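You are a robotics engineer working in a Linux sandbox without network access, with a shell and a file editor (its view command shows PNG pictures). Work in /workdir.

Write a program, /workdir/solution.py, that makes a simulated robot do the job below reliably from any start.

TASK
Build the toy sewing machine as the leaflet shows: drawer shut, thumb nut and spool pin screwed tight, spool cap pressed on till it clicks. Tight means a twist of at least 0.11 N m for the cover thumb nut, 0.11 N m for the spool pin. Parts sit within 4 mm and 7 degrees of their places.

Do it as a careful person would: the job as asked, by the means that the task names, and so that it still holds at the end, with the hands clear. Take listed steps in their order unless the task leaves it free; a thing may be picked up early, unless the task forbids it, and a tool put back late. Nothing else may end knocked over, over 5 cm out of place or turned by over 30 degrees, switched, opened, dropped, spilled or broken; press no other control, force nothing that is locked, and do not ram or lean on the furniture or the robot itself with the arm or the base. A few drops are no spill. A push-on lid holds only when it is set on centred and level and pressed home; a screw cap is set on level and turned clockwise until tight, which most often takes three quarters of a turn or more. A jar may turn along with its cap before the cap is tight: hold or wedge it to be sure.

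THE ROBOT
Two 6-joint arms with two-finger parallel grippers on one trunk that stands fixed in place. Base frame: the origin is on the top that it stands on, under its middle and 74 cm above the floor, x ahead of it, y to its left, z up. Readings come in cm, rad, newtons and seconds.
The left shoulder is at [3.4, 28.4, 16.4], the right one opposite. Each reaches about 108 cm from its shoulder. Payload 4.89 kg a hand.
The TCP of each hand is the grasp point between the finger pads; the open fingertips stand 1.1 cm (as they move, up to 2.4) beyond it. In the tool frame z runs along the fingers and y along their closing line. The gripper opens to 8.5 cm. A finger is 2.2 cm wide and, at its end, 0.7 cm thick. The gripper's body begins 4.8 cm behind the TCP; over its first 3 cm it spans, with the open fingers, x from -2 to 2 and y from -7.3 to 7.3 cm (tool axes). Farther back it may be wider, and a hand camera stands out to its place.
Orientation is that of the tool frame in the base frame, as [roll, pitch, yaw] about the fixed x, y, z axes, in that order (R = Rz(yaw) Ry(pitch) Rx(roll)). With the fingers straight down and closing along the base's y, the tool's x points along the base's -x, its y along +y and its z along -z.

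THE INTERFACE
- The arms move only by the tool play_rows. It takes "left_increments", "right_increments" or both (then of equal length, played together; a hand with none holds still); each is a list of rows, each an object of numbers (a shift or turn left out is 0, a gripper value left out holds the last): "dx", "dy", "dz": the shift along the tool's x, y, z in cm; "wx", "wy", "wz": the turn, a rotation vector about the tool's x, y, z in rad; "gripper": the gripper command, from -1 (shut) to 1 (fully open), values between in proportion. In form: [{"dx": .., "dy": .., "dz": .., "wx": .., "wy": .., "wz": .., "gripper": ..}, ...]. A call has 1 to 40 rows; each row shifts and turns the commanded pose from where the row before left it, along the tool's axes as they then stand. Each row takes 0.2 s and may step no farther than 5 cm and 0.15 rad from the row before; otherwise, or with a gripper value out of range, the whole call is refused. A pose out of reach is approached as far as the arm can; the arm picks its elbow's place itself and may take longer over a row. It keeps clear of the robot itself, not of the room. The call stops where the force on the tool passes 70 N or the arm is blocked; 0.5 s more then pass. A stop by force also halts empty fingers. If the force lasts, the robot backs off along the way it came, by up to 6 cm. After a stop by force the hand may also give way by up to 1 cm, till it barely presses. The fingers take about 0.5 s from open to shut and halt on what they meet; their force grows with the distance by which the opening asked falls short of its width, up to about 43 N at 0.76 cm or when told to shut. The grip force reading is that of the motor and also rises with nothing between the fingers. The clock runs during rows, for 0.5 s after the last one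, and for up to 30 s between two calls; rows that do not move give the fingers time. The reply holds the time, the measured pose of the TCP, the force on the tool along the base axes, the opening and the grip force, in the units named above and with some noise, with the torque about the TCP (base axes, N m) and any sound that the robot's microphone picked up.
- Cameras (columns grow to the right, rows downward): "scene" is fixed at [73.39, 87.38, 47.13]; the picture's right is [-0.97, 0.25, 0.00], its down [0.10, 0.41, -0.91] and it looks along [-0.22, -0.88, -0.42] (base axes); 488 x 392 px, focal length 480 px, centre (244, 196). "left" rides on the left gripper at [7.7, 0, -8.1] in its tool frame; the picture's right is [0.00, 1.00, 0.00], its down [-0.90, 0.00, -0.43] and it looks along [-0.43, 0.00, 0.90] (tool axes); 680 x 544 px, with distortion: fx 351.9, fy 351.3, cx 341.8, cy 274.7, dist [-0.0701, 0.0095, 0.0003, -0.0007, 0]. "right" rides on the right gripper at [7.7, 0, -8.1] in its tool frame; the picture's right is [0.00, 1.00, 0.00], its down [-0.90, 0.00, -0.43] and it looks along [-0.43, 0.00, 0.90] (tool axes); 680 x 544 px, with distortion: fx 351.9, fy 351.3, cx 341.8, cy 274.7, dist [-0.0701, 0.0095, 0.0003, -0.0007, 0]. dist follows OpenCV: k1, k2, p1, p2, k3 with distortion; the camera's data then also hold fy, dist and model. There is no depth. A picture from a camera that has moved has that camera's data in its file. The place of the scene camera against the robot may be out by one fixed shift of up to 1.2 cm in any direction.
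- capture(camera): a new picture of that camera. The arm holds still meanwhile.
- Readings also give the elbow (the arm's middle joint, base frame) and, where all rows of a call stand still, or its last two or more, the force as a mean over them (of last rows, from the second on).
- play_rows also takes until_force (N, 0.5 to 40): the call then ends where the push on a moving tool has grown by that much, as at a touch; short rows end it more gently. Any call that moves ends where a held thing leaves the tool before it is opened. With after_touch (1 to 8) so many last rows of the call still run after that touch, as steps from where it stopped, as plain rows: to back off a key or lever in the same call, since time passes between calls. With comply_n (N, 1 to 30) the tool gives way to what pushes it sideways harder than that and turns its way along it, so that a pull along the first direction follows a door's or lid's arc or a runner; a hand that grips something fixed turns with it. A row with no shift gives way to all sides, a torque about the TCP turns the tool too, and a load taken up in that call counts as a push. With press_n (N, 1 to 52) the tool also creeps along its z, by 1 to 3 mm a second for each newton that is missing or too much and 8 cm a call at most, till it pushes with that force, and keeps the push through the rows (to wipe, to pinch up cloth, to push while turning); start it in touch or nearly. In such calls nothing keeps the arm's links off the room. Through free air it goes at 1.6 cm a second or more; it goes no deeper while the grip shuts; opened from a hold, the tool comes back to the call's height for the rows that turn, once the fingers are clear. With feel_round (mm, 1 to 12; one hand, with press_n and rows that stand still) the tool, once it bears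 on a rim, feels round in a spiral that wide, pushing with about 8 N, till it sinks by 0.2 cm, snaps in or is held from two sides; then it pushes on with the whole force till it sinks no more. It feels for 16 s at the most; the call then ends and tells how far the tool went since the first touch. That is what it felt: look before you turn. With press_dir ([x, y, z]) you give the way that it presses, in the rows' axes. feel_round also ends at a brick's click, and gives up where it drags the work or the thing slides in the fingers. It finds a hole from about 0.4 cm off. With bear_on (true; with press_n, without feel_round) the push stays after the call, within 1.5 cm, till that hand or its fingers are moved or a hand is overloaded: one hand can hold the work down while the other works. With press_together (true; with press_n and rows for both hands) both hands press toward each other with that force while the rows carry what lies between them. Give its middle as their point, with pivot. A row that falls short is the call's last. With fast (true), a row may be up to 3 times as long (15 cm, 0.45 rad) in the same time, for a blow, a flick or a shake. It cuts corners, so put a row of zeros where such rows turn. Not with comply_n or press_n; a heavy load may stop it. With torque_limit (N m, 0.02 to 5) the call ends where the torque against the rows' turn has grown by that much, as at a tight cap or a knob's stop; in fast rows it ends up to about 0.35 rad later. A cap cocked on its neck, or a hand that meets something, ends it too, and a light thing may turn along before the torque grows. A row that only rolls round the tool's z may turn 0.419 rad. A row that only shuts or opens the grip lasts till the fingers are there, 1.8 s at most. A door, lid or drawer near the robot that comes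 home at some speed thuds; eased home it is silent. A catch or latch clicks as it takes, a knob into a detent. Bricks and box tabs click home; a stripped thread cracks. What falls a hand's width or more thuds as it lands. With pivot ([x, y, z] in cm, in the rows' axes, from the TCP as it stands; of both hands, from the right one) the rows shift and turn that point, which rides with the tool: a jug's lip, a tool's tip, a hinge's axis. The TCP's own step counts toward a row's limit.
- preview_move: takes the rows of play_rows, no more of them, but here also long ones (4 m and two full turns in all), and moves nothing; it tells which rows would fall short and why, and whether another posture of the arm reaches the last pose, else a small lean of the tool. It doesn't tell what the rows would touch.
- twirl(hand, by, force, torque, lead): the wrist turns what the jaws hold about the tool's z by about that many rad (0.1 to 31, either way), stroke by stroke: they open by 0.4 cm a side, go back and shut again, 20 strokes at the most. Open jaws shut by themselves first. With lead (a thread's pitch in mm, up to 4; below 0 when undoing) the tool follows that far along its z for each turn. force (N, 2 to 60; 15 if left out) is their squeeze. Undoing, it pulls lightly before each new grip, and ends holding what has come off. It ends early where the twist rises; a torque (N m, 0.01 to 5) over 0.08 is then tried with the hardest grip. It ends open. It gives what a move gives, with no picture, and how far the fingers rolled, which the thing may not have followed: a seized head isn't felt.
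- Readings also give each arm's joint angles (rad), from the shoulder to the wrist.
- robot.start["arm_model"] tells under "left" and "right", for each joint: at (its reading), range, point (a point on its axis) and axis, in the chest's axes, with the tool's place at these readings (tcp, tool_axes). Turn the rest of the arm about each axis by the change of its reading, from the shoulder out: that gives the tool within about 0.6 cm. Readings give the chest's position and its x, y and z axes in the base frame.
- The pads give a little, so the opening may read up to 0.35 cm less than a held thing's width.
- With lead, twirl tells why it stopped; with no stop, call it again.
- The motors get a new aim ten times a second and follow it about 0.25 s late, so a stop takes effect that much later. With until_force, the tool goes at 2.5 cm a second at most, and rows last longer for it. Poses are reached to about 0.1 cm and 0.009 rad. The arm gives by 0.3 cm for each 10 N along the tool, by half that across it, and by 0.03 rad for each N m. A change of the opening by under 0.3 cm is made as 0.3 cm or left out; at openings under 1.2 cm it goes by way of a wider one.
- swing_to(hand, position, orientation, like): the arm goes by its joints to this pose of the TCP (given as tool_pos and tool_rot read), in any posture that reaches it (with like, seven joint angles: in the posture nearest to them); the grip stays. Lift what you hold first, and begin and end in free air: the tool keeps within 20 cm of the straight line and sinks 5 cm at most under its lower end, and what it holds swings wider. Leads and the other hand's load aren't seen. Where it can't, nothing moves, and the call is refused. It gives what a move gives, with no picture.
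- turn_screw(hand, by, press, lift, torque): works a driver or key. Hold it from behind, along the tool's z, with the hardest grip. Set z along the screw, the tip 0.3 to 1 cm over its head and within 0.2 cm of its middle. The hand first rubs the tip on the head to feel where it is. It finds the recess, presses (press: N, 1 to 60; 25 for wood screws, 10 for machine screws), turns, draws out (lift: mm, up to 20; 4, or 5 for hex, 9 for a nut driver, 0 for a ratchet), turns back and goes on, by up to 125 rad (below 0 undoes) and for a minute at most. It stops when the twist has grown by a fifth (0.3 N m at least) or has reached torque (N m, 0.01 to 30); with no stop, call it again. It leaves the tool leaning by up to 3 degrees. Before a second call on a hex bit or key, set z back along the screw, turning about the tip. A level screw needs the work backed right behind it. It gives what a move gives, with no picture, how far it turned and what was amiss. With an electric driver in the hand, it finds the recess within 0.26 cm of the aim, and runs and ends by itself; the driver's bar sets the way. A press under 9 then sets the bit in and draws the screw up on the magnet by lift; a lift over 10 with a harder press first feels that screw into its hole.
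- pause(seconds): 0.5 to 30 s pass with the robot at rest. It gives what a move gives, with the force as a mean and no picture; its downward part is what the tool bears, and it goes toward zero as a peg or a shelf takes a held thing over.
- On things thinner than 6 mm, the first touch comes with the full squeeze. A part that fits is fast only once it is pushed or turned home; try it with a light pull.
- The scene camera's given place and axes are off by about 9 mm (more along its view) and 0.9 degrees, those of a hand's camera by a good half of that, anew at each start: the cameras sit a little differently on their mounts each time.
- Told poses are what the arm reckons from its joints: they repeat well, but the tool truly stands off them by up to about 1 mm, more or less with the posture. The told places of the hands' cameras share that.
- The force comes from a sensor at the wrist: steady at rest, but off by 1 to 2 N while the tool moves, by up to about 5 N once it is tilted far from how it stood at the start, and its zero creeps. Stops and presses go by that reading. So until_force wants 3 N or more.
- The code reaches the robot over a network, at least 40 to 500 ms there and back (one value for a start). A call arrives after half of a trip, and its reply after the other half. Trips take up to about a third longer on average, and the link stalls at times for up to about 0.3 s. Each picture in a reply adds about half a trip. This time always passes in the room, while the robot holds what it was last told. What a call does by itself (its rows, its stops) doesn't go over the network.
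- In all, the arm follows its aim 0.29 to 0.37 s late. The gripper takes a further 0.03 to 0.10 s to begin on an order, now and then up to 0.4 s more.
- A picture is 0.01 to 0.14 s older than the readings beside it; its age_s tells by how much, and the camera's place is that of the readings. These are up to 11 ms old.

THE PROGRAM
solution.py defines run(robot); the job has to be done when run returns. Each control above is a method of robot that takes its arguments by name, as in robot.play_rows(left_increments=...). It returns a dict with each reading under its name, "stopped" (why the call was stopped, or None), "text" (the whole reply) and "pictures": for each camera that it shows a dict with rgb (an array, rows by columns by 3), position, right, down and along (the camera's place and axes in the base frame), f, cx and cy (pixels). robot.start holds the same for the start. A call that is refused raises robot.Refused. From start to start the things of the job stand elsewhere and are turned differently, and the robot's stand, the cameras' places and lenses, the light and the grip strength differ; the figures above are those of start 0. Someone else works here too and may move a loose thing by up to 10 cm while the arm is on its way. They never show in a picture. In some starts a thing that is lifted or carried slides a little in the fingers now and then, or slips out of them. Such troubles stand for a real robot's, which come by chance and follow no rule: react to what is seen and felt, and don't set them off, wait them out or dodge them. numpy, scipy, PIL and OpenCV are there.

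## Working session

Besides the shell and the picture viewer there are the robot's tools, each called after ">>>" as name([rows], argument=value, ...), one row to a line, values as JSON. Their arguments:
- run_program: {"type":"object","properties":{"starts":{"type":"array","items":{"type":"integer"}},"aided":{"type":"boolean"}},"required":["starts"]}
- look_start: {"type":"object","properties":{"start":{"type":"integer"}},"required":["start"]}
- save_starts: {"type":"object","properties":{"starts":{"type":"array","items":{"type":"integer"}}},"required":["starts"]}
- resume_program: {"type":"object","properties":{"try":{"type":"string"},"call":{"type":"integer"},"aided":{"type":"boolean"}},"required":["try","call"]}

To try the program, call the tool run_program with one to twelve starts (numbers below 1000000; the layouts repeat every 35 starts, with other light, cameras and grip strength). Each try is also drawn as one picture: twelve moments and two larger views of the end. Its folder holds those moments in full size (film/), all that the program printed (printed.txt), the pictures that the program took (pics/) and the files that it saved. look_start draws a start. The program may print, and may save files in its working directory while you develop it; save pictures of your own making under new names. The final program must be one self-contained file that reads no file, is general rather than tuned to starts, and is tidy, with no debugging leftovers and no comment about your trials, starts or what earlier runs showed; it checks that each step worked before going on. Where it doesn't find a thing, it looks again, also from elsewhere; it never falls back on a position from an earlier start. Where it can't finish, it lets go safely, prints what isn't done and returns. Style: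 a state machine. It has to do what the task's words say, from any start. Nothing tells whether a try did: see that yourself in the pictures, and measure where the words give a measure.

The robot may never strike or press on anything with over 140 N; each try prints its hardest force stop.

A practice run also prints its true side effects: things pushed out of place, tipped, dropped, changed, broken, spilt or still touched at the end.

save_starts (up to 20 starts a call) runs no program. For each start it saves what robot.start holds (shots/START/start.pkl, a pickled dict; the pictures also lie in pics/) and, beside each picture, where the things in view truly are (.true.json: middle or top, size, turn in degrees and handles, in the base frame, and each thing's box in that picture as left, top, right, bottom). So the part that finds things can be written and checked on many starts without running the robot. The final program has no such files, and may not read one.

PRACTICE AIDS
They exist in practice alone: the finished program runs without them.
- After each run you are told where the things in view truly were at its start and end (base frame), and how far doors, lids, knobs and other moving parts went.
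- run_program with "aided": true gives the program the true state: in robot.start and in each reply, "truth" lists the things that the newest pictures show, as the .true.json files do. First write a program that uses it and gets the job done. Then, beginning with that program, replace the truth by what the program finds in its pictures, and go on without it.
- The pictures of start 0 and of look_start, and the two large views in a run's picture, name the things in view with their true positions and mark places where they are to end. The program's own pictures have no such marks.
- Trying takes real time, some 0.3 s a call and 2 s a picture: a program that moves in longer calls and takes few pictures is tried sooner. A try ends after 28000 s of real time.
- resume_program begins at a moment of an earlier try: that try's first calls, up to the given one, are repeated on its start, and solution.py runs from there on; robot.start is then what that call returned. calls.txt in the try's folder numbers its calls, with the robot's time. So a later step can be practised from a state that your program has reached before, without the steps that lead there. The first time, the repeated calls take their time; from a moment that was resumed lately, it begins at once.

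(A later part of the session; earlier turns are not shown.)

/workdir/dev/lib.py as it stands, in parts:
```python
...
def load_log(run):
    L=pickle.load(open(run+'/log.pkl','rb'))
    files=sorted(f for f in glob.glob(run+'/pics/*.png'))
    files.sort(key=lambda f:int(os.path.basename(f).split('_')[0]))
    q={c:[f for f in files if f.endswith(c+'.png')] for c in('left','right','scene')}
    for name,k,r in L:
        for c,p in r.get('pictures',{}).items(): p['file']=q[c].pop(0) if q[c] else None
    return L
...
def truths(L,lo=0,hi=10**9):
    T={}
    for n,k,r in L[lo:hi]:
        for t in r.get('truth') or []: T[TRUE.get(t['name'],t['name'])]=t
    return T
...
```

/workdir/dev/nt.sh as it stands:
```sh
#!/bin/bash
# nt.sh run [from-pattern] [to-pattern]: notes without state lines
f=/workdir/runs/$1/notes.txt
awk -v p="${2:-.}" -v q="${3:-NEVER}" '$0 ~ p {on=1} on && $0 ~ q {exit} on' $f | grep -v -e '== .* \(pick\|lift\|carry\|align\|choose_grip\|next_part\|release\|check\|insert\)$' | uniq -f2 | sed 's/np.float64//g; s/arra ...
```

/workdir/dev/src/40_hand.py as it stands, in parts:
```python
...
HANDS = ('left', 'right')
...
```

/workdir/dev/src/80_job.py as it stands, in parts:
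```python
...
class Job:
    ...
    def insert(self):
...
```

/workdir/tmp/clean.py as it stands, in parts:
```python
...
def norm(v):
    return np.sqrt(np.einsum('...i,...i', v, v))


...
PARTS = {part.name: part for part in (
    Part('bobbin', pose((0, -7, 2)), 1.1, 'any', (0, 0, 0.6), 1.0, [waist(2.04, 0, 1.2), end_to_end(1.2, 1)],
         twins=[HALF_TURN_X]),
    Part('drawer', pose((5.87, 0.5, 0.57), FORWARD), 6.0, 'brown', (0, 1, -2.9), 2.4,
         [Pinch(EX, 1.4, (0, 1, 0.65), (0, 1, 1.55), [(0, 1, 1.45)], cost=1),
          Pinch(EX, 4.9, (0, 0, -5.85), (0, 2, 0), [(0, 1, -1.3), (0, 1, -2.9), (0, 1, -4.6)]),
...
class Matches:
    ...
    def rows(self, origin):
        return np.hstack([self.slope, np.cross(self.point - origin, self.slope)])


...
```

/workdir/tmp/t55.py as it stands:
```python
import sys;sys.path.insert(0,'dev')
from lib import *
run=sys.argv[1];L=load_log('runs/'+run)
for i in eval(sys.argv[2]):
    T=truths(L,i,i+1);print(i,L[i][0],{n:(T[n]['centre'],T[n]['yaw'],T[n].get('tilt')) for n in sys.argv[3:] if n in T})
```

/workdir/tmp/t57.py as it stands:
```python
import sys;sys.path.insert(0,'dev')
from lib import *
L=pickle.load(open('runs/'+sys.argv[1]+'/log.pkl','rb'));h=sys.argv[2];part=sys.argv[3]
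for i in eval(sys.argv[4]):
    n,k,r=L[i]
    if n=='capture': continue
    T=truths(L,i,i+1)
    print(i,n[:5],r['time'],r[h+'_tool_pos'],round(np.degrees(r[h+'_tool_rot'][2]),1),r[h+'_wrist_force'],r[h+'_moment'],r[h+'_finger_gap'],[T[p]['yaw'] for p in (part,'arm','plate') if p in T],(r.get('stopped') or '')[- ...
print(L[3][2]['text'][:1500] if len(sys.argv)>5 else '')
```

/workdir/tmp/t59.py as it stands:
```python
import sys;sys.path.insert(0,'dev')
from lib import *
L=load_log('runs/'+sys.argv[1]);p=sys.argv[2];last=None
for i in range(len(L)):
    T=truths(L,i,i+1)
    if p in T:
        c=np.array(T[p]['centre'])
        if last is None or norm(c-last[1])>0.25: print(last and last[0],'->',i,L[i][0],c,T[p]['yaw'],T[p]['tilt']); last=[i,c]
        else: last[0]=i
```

View /workdir/runs/034_start37/film.png

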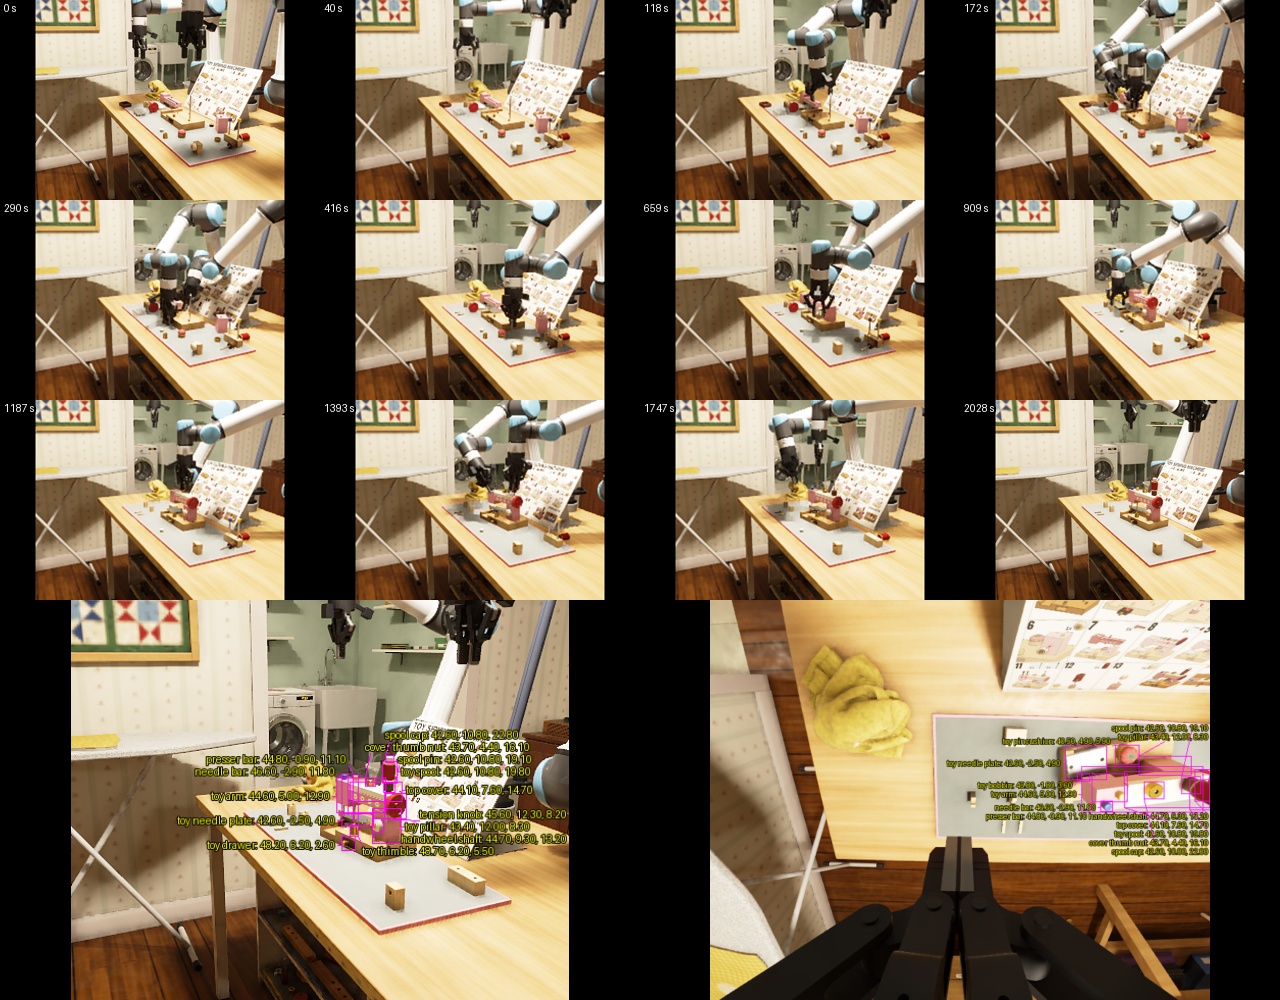

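```bash
cd /workdir && dev/nt.sh 034_start37 415 440 | cut -c1-220; python3 tmp/t57.py 034_start37 left plate "range(419,432)"; python3 tmp/t57.py 034_start37 right plate "range(419,432)"; python3 tmp/t55.py 034_start37 "range(421,431)" plate thimble pincushion drawer knob; python3 tmp/t59.py 034_start37 spool
```

```text
[415] advance 1.50 [1.54 .00 .00] [ .18 .1 -.61]
[416] advance .62 [.64 .01 .00] [ .05 -.91 .8 ]
[416] == nut screw
[420] >> twirl {'hand': 'left', 'by': 25, 'force': 25, 'torque': .16, 'lead': 1.5} fingers rolled: 17.62 / strokes: 7 F [.0, .1, -.7] gap 3.74
[420] twirled [ .01 .16 -.18] [ .21 -.11 -.53]
[421] >> twirl {'hand': 'left', 'by': 25, 'force': 25, 'torque': .16, 'lead': 1.5} fingers rolled: 15.70 / strokes: 6 F [.4, -.4, -.6] gap 3.74
[421] twirled [ .02 .16 -.53] [ .3 -.17 -.4 ]
[422] >> twirl {'hand': 'left', 'by': 25, 'force': 25, 'torque': .16, 'lead': 1.5} fingers rolled: 4.41 / strokes: 4 / stopped: the twist at the wrist rose to the torque asked for F [.4, -.1, -.2] gap 3.74
[422] twirled [-.12 .04 -.68] [ .46 -.01 -.4 ]
[426] twists [.18 .32 .3 ] 45.10
[434] machine .46 [-.63 .09 .14]
[434] swing .04 485.71 268.19
[434] check [.60 .60 .6 ] .02 .03 .00
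[434] == pin square_arm
[438] machine .52 [ . -.00 . ]
[438] swing .00 529.69 529.69
[438] arm head -.23
[447] machine .51 [ .01 -.00 .00]
[447] swing .01 597.01 528.58
[447] arm head -.08
[447] == pin locate
[453] located .39 .19 .03 [41.35 37.91 2.23] tilt 89.16
[453] neighbour presser bar 1 .53
[453] plan left False 4.84 1.17 2.46 4.46 [-.69 -.18 .69 -.67 -.17 -.71] [ .35 .61 -.70 -.35 -.61 -.70]
[456] before pick [.40] [117.] 4.43
[456] neighbour needle bar 1 .46
[456] neighbour spool 1 .46
[459] gripped 2.48 [ .18 .08 -.33] 44.20
[465] held [.39 .44 .44] 2
[465] aligned: in tool [ .03 .04 .01 -.00 .02 .00]
[465] == pin set_down
[469] == pin locate
[476] located .40 .04 .00 [59.08 25.99 1.11] tilt .27
[476] neighbour cap 2 .58
[476] plan left True 1.12 .72 2.46 4.46 [-.99 -.11 . -.00 .00 -1. ] [-.14 .98 . . . -1. ]
[479] before pick [.51] [135.] 4.43
[479] neighbour cap 1 .52
[482] gripped 2.48 [ .52 -.35 -.1 ] 44.90
[490] machine .57 [ .02 -.00 .00]
[490] swing .00 587.02 587.02
[490] held [.37 .38 .38] 3
[490] aligned: in tool [ .06 .01 -.00 .00 .01 . ]
[491] advance 1.90 [1.91 .07 .00] [ .32 -.23 -.42]
[492] advance 1.50 [1.56 .07 .00] [ .56 -.28 -.41]
[493] advance .70 [.70 .03 . ] [.17 .61 .19]
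[493] == pin screw
[497] >> twirl {'hand': 'left', 'by': 25, 'force': 25, 'torque': .16, 'lead': 1.5} fingers rolled: 17.27 / strokes: 7 F [.9, -.3, -.4] gap 3.71
[497] twirled [-.03 .06 -.38] [ .67 -.17 -.19]
[498] >> twirl {'hand': 'left', 'by': 25, 'force': 25, 'torque': .16, 'lead': 1.5} fingers rolled: 15.70 / strokes: 6 F [.6, .2, -.3] gap 3.71
[498] twirled [-.04 .12 -.64] [ .29 -.31 -.1 ]
[499] >> twirl {'hand': 'left', 'by': 25, 'force': 25, 'torque': .16, 'lead': 1.5} fingers rolled: 4.85 / strokes: 4 / stopped: the twist at the wrist rose to the torque asked for F [.5, -.1, -.7] gap 3.67
[499] twirled [-.11 .04 -.70] [ .41 -.17 -.36]
[519] twists [.15 .14 .16 .14 .2 .21 .21 .21 .17 .26 .2 .28 .23 .3 .29 .33 .28 .31 .3 ] 44.60
[525] machine .53 [-.06 .10 .00]
[525] swing -.01 317.74 285.74
[525] check [.47 .46 .47] .03 .00 .00
[525] == needle bar locate
[531] located .42 .20 .03 [39.02 32.45 9.54] tilt .20
[531] neighbour presser bar 2 .26
[531] neighbour spool 2 .44
[531] plan left True 1.57 .98 1.40 3.40 [-.57 -.81 -.00 .00 .00 -1. ] [-.46 .88 .03 -.00 .03 -.99]
[534] before pick [.58] [96.] 3.28
[534] neighbour spool 1 .42
[537] gripped 1.37 [ .33 -.25 .28] 45.10
[546] machine .54 [-.00 -.01 -. ]
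[546] swing .00 255.64 255.64
[546] held [.50 .50 .50] 3
[546] aligned: in tool [ .00 .03 . -.00 -.00 . ]
[547] advance 9.10 [9.13 .02 .00] [ .36 -.34 -.43]
[548] advance 8.70 [8.70 .02 .00] [ .51 -.3 -.45]
[549] advance 7.80 [7.77 .02 .00] [ 1.41 -.31 -.08]
[550] advance 1.10 [1.20 .05 .00] [ .19 -.5 -.5 ]
[551] advance 0 [.12 .03 .00] [ .4 -.41 .12]
[560] machine .48 [-.01 -. .00]
[560] swing .00 263.05 263.05
[560] check [.49 .48 .50] -.05 .03 .00
[560] == presser bar locate
[568] located .26 .07 .00 [39.11 37.61 10.93] tilt .15
[568] neighbour spool 2 .48
[568] plan left True 1.57 .98 1.40 3.40 [-.81 -.58 . -.00 .00 -1. ] [-.93 .34 -. -.00 -.00 -1. ]
[571] before pick [.61] [108.] 3.38
[571] neighbour spool 1 .53
[574] gripped 1.37 [ .12 -.39 . ] 44.90
[584] machine .54 [-.01 -.01 -. ]
[584] swing .00 794.07 794.07
[584] held [.44 .46 .46] 3
[584] aligned: in tool [ .02 .02 .01 -.00 -.00 -. ]
[586] advance 10.50 [10.54 .03 .00] [ .28 -.33 -.34]
[587] advance 10.10 [10.13 .03 .00] [ .41 -.46 -.08]
[588] advance 9.20 [9.17 .02 .00] [ .33 -.29 -.11]
[589] advance 1.10 [1.09 .07 .00] [ .17 -.42 -.18]
[590] advance 0 [.05 .06 .00] [ .22 -.69 .1 ]
[596] machine .42 [ .00 -.01 -. ]
[596] swing .00 229.94 229.94
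[596] check [.44 .46 .46] -.01 .03 .00
[596] == spool locate
[602] located .24 .10 .01 [29.14 32.39 1.39] tilt 89.69
[602] plan left True 2.72 .75 3.00 5.00 [-.71 -.00 .70 -.70 -.00 -.71] [ .37 .59 -.70 -.37 -.6 -.70]
[605] before pick [.07] [160.] 5.00
[605] TROUBLE it has moved
[605] == spool recover
[607] == spool search
[615] find_near spool [([29.34, 37.92, 1.46])]
[615] == spool locate
[621] located .43 .08 .01 [31.37 37.33 1.46] tilt 90.37
[621] plan left True 2.99 .60 3.00 5.00 [ .83 -.24 -.49 -.47 .13 -.86] [-.36 -.34 .86 -.63 -.59 -.50]
[623] before pick [.60] [152.] 5.00
[626] gripped 3.10 [-.11 -.57 .79] 45.20
[637] machine .43 [-.01 -.00 -. ]
[637] swing .00 899.77 899.77
[637] held [.43 .45 .44] 3
[637] aligned: in tool [ . .00 -.07 .00 .02 .00]
[638] advance 6.00 [5.95 .10 .00] [ .14 -.53 -1.21]
[639] advance 5.60 [5.56 .09 .00] [ .12 -.49 -1.16]
[640] >> {'until_force': 5} r6 TOUCH F [-.1, -.6, -1.6] gap 3.10
[640] advance 4.70 [5.22 .06 .00] [-.1 -.6 -1.6]
[641] >> {'press_n': 5, 'feel_round': 2.5} went: [-.04, .02, -4.46] F [-.2, -.8, 1.7] gap 3.10
[641] felt [.09 .04 .01] [-.1 -.32 -.37]
[648] machine .48 [ .03 -.05 -. ]
[648] swing .00 528.34 528.34
[648] check [.46 .55 .54] .08 .04 .00
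[648] == cap locate
[654] located .51 .02 .02 [59.48 12.32 1.05] tilt .06
[654] plan left True 1.93 1.24 1.80 3.80 [-.87 .49 -.00 .00 -.00 -1. ] [-.98 .16 .00 -.01 -.02 -1. ]
[656] before pick [.73] [71.] 3.74
[659] gripped 1.80 [ .57 -.85 .89] 44.80
[667] machine .52 [ .01 .01 -. ]
[667] swing .00 825.26 825.26
[667] held [.46 .48 .47] 3
[667] aligned: in tool [-.02 .00 -.04 .00 .00 -. ]
[668] advance 1.40 [1.34 .05 .00] [ .46 -.48 .07]
[669] advance 1.00 [.94 .05 .00] [ .24 -.64 -.27]
[670] advance .15 [.16 .01 .00] [ .38 -.48 .12]
[670] == cap click
[671] >> {'press_n': 25, 'press_dir': [-.00039521875565628, -.008825655600723314, .999672930481506]} heard: snap F [-1.6, .9, 25.8] gap 1.80
[671] pressed [-.46 .05 .00] [-1.82 .72 20.49]
[678] machine .44 [-.02 -.02 .00]
[678] swing .00 496.68 496.68
[678] check [.54 .55 .56] -.03 .07 .00
[678] == review
[683] machine .53 [-.03 -.05 .00]
[683] swing -.00 32.65 31.56
[683] check [.31 .4 .40] .02 .05 .00
[683] == review
[687] machine .62 [ .00 .06 -.00]
[687] swing .00 163.30 143.96
[687] check [.21 .45 .45] .15 .05 .09
419 play_ 1057.2 [44.04, 4.15, 18.83] 109.8 [0.0, -0.2, -0.2] [0.04, -0.01, 0.01] 3.28 [-88.0, 89.0, -88.0] 
420 twirl 1122.4 [44.03, 4.24, 18.64] -0.2 [0.0, 0.1, -0.7] [0.01, -0.01, -0.01] 3.74 [-88.0, 89.0, -88.0] 
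421 twirl 1186.9 [44.04, 4.24, 18.29] 0.7 [0.4, -0.4, -0.6] [0.08, 0.04, 0.01] 3.74 [-88.0, 89.0, -88.0] 
422 twirl 1223.2 [43.89, 4.12, 18.14] 156.6 [0.4, -0.1, -0.2] [0.04, 0.05, 0.0] 3.74 [-79.0, 102.0, -79.0] he twist at the wrist rose to the torque asked for
423 play_ 1224.8 [43.89, 4.14, 18.16] 156.6 [0.3, 1.1, 0.4] [0.04, 0.06, 0.0] 2.48 [-79.0, 102.0, -79.0] 
424 play_ 1225.8 [43.82, 4.11, 18.19] 155.9 [-2.2, 0.2, 0.1] [-0.03, 0.1, 0.18] 2.48 [-79.0, 101.0, -79.0] 
425 play_ 1226.8 [43.81, 4.11, 18.19] 155.1 [-3.6, 2.0, 0.7] [0.0, 0.14, 0.32] 2.48 [-79.0, 100.0, -79.0] 
426 play_ 1227.8 [43.78, 4.12, 18.19] 153.9 [-3.2, 2.3, 0.2] [0.02, 0.15, 0.3] 2.48 [-79.0, 100.0, -79.0] 
427 play_ 1229.8 [43.78, 4.12, 18.2] 153.8 [0.9, 0.0, -0.2] [0.03, 0.11, 0.0] 3.24 [-71.0, 99.0, -71.0] 
428 play_ 1231.8 [43.79, 3.99, 21.13] 153.3 [0.4, 0.0, -0.6] [0.02, 0.05, -0.01] 3.24 [-71.0, 99.0, -71.0] 
429 play_ 1234.1 [52.49, 7.39, 19.57] 171.3 [0.4, -0.3, -0.6] [0.05, 0.04, 0.0] 3.24 [-71.0, 99.0, -71.0] 
431 play_ 1242.3 [38.05, 0.82, 17.75] -27.4 [-0.3, -0.1, 0.8] [0.03, -0.06, 0.02] 3.24 [-71.0, 99.0, -71.0] 

419 play_ 1057.2 [33.04, -54.94, 46.02] 145.4 [0.3, 0.0, -1.1] [0.01, 0.06, -0.01] 5.0 [-88.0, 89.0, -88.0] 
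420 twirl 1122.4 [33.04, -54.94, 46.02] 145.4 [0.5, 0.2, -1.4] [-0.03, 0.1, -0.01] 5.0 [-88.0, 89.0, -88.0] 
421 twirl 1186.9 [33.04, -54.94, 46.02] 145.4 [0.7, 0.2, -1.2] [-0.04, 0.12, -0.02] 5.0 [-88.0, 89.0, -88.0] 
422 twirl 1223.2 [33.04, -54.94, 46.02] 145.4 [0.6, 0.1, -1.3] [-0.01, 0.11, -0.01] 5.0 [-79.0, 102.0, -79.0] he twist at the wrist rose to the torque asked for
423 play_ 1224.8 [33.04, -54.94, 46.02] 145.4 [0.5, 0.1, -1.4] [0.0, 0.1, -0.01] 5.0 [-79.0, 102.0, -79.0] 
424 play_ 1225.8 [33.04, -54.94, 46.02] 145.4 [0.6, 0.1, -1.3] [-0.01, 0.11, -0.01] 5.0 [-79.0, 101.0, -79.0] 
425 play_ 1226.8 [33.04, -54.94, 46.02] 145.4 [0.7, 0.1, -1.3] [0.0, 0.13, -0.02] 5.0 [-79.0, 100.0, -79.0] 
426 play_ 1227.8 [33.04, -54.94, 46.02] 145.4 [0.6, 0.2, -1.3] [-0.02, 0.1, -0.01] 5.0 [-79.0, 100.0, -79.0] 
427 play_ 1229.8 [33.04, -54.94, 46.02] 145.4 [0.4, 0.0, -1.3] [0.01, 0.08, -0.01] 5.0 [-71.0, 99.0, -71.0] 
428 play_ 1231.8 [33.04, -54.94, 46.02] 145.4 [0.7, 0.0, -1.3] [0.0, 0.12, -0.01] 5.0 [-71.0, 99.0, -71.0] 
429 play_ 1234.1 [33.04, -54.94, 46.02] 145.4 [0.7, -0.1, -1.2] [0.02, 0.12, -0.01] 5.0 [-71.0, 99.0, -71.0] 
431 play_ 1242.3 [33.04, -54.94, 46.02] 145.4 [0.6, 0.2, -1.5] [-0.01, 0.11, -0.02] 5.0 [-71.0, 99.0, -71.0] 

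421 twirl {'plate': ([45.5, -2.1, 4.9], -88.0, 0), 'thimble': ([49.5, 5.5, 5.5], -135.0, 0), 'pincushion': ([41.2, 5.3, 5.9], -86.0, 0), 'drawer': ([49.0, 5.5, 2.6], 92.0, 0), 'knob': ([47.1, 11.9, 8.2], 91.0, 94)}
422 twirl {'plate': ([46.0, -1.8, 4.9], -79.0, 0), 'thimble': ([48.7, 6.3, 5.5], -126.0, 0), 'pincushion': ([40.6, 4.7, 5.9], -77.0, 0), 'drawer': ([48.3, 6.3, 2.6], 101.0, 0), 'knob': ([45.3, 12.3, 8.2], 101.0, 94)}
423 play_rows {'plate': ([46.0, -1.8, 4.9], -79.0, 0), 'thimble': ([48.7, 6.3, 5.5], -126.0, 0), 'pincushion': ([40.6, 4.7, 5.9], -77.0, 0), 'drawer': ([48.3, 6.3, 2.6], 101.0, 0), 'knob': ([45.3, 12.3, 8.2], 101.0, 94)}
424 play_rows {'plate': ([46.0, -1.8, 4.9], -79.0, 0), 'thimble': ([48.7, 6.3, 5.5], -126.0, 0), 'pincushion': ([40.6, 4.7, 5.9], -77.0, 0), 'drawer': ([48.3, 6.3, 2.6], 101.0, 0), 'knob': ([45.3, 12.3, 8.2], 101.0, 94)}
425 play_rows {'plate': ([46.0, -1.8, 4.9], -79.0, 0), 'thimble': ([48.8, 6.3, 5.5], -126.0, 0), 'pincushion': ([40.6, 4.8, 5.9], -77.0, 0), 'drawer': ([48.3, 6.3, 2.6], 101.0, 0), 'knob': ([45.4, 12.3, 8.2], 101.0, 94)}
426 play_rows {'plate': ([46.0, -1.8, 4.9], -79.0, 0), 'thimble': ([48.8, 6.3, 5.5], -126.0, 0), 'pincushion': ([40.6, 4.8, 5.9], -77.0, 0), 'drawer': ([48.3, 6.3, 2.6], 101.0, 0), 'knob': ([45.4, 12.3, 8.2], 100.0, 94)}
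427 play_rows {'plate': ([42.8, -2.4, 5.2], -71.0, 8), 'thimble': ([48.8, 6.1, 5.5], -130.0, 0), 'pincushion': ([40.5, 4.8, 5.9], -79.0, 0), 'drawer': ([48.3, 6.1, 2.6], 99.0, 0), 'knob': ([45.6, 12.3, 8.2], 100.0, 94)}
428 play_rows {'plate': ([42.8, -2.4, 5.2], -71.0, 8), 'thimble': ([48.8, 6.1, 5.5], -130.0, 0), 'pincushion': ([40.5, 4.8, 5.9], -79.0, 0), 'drawer': ([48.3, 6.1, 2.6], 99.0, 0), 'knob': ([45.6, 12.3, 8.2], 100.0, 94)}
429 play_rows {'plate': ([42.8, -2.4, 5.2], -71.0, 8), 'thimble': ([48.8, 6.1, 5.5], -130.0, 0), 'pincushion': ([40.5, 4.8, 5.9], -79.0, 0), 'drawer': ([48.3, 6.1, 2.6], 99.0, 0), 'knob': ([45.6, 12.3, 8.2], 100.0, 94)}
430 capture {'plate': ([42.8, -2.4, 5.2], -71.0, 8), 'thimble': ([48.8, 6.1, 5.5], -130.0, 0), 'pincushion': ([40.5, 4.8, 5.9], -79.0, 0), 'drawer': ([48.3, 6.1, 2.6], 99.0, 0), 'knob': ([45.6, 12.3, 8.2], 100.0, 94)}
None -> 0 start [31.3 32.4  1.5] -89.0 90
600 -> 601 play_rows [29.2 37.9  1.5] -106.0 90
626 -> 627 play_rows [29.3 37.9  4. ] -106.0 90
627 -> 628 play_rows [39.7 14.3 27.8] -154.0 179
628 -> 629 play_rows [42.7 10.7 26.2] -154.0 179
637 -> 638 play_rows [42.7 10.8 25.7] -154.0 178
638 -> 639 play_rows [42.7 10.8 25.3] -154.0 178
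639 -> 640 play_rows [42.6 10.8 25. ] -154.0 178
640 -> 641 play_rows [42.6 10.8 19.8] -154.0 179
```

```bash
cd /workdir && cat > tmp/t60.py <<'E'
"""jolts: thimble and pincushion turning against the plate"""
import sys;sys.path.insert(0,'dev')
from lib import *
for run in sys.argv[1:]:
    L=load_log(run);K=[(c,d['part'],d['state']) for c,t,d in pickle.load(open(f'{run}/kept.pkl','rb')) if t=='state']
    first=[c for c,p,s in K if p in('nut','pin')]
    if not first: continue
    last={};out=[]
    for i in range(first[0],len(L)):
        T=truths(L,i,i+1)
        if 'plate' not in T: continue
        d=[]
        for p in ('thimble','pincushion'):
            if p in T:
                v=T[p]['yaw']-T['plate']['yaw']
                if p in last: d.append(int((v-last[p]+180)%360-180))
                last[p]=v
        if d and max(map(abs,d))>=2:
            n,k,r=L[i];rows=k.get('left_increments') or k.get('right_increments') or [{}]
            st=[(p,s) for c,p,s in K if c<i][-1]
            out.append(f"{i} {st[0]}.{st[1]} {n[:2]}{'!' if r.get('stopped') else ''}{'G' if 'gripper' in rows[0] else ''} {d}")
    print(run[5:],out)
E
python3 tmp/t60.py runs/027* runs/028* runs/029* runs/033* runs/034*
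```

```text
027_start10 []
027_start4 []
027_start5 []
028_start11 []
028_start16 []
028_start18 []
028_start21 []
028_start22 []
028_start7 []
029_start11 []
029_start14 []
029_start15 []
029_start17 []
029_start20 []
029_start6 []
029_start7 []
029_start8 ['431 nut.screw tw [0, -5]']
033_start10 []
033_start16 []
033_start19 []
033_start23 []
033_start44 []
033_start48 []
034_start10 []
034_start16 ['514 nut.screw tw [0, 7]']
034_start23 []
034_start35 []
034_start36 []
034_start37 ['427 nut.release plG [-12, -10]', '590 presser bar.insert pl [3, 3]']
034_start38 []
034_start47 []
```

```bash
cd /workdir && cat > tmp/t61.py <<'E'
"""jumps of parts that no hand is near"""
import sys;sys.path.insert(0,'dev')
from lib import *
for run in sys.argv[1:]:
    L=load_log(run);last={};out=[]
    K=[(c,d['part'],d['state'],d['seated']) for c,t,d in pickle.load(open(f'{run}/kept.pkl','rb')) if t=='state']
    for i in range(len(L)):
        if 'refused' in L[i][2]: continue
        T=truths(L,i,i+1)
        for p in T:
            c=np.array(T[p]['centre'])
            if p in last and p in PARTS and norm(c-last[p][1])>2.0:
                st=[k for k in K if k[0]<i][-1]
                hands=[np.array(L[j][2][h+'_tool_pos']) for j in (last[p][0],i) for h in HANDS]
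                d=min(norm(x-last[p][1]) for x in hands)
                if st[1]!=p or st[2] in('locate','pick'): out.append(f"{last[p][0]}-{i} {p}{'(seated)' if p in st[3] else ''} {norm(c-last[p][1]):.1f} hand{d:.0f} [{st[1]}.{st[2]}]")
            last[p]=(i,c)
    print(run[5:],out)
E
python3 tmp/t61.py runs/027* runs/028* runs/029* runs/033* runs/034* | cut -c1-300
```

```text
027_start10 ['100-101 cap 8.3 hand5 [cap.pick]']
027_start16 []
027_start4 []
027_start5 ['69-70 bobbin 5.8 hand5 [bobbin.pick]']Traceback (most recent call last):
  File "/workdir/tmp/t61.py", line 14, in <module>
    hands=[np.array(L[j][2][h+'_tool_pos']) for j in (last[p][0],i) for h in HANDS]
                    ~~~~~~~^^^^^^^^^^^^^^^
KeyError: 'left_tool_pos'
```

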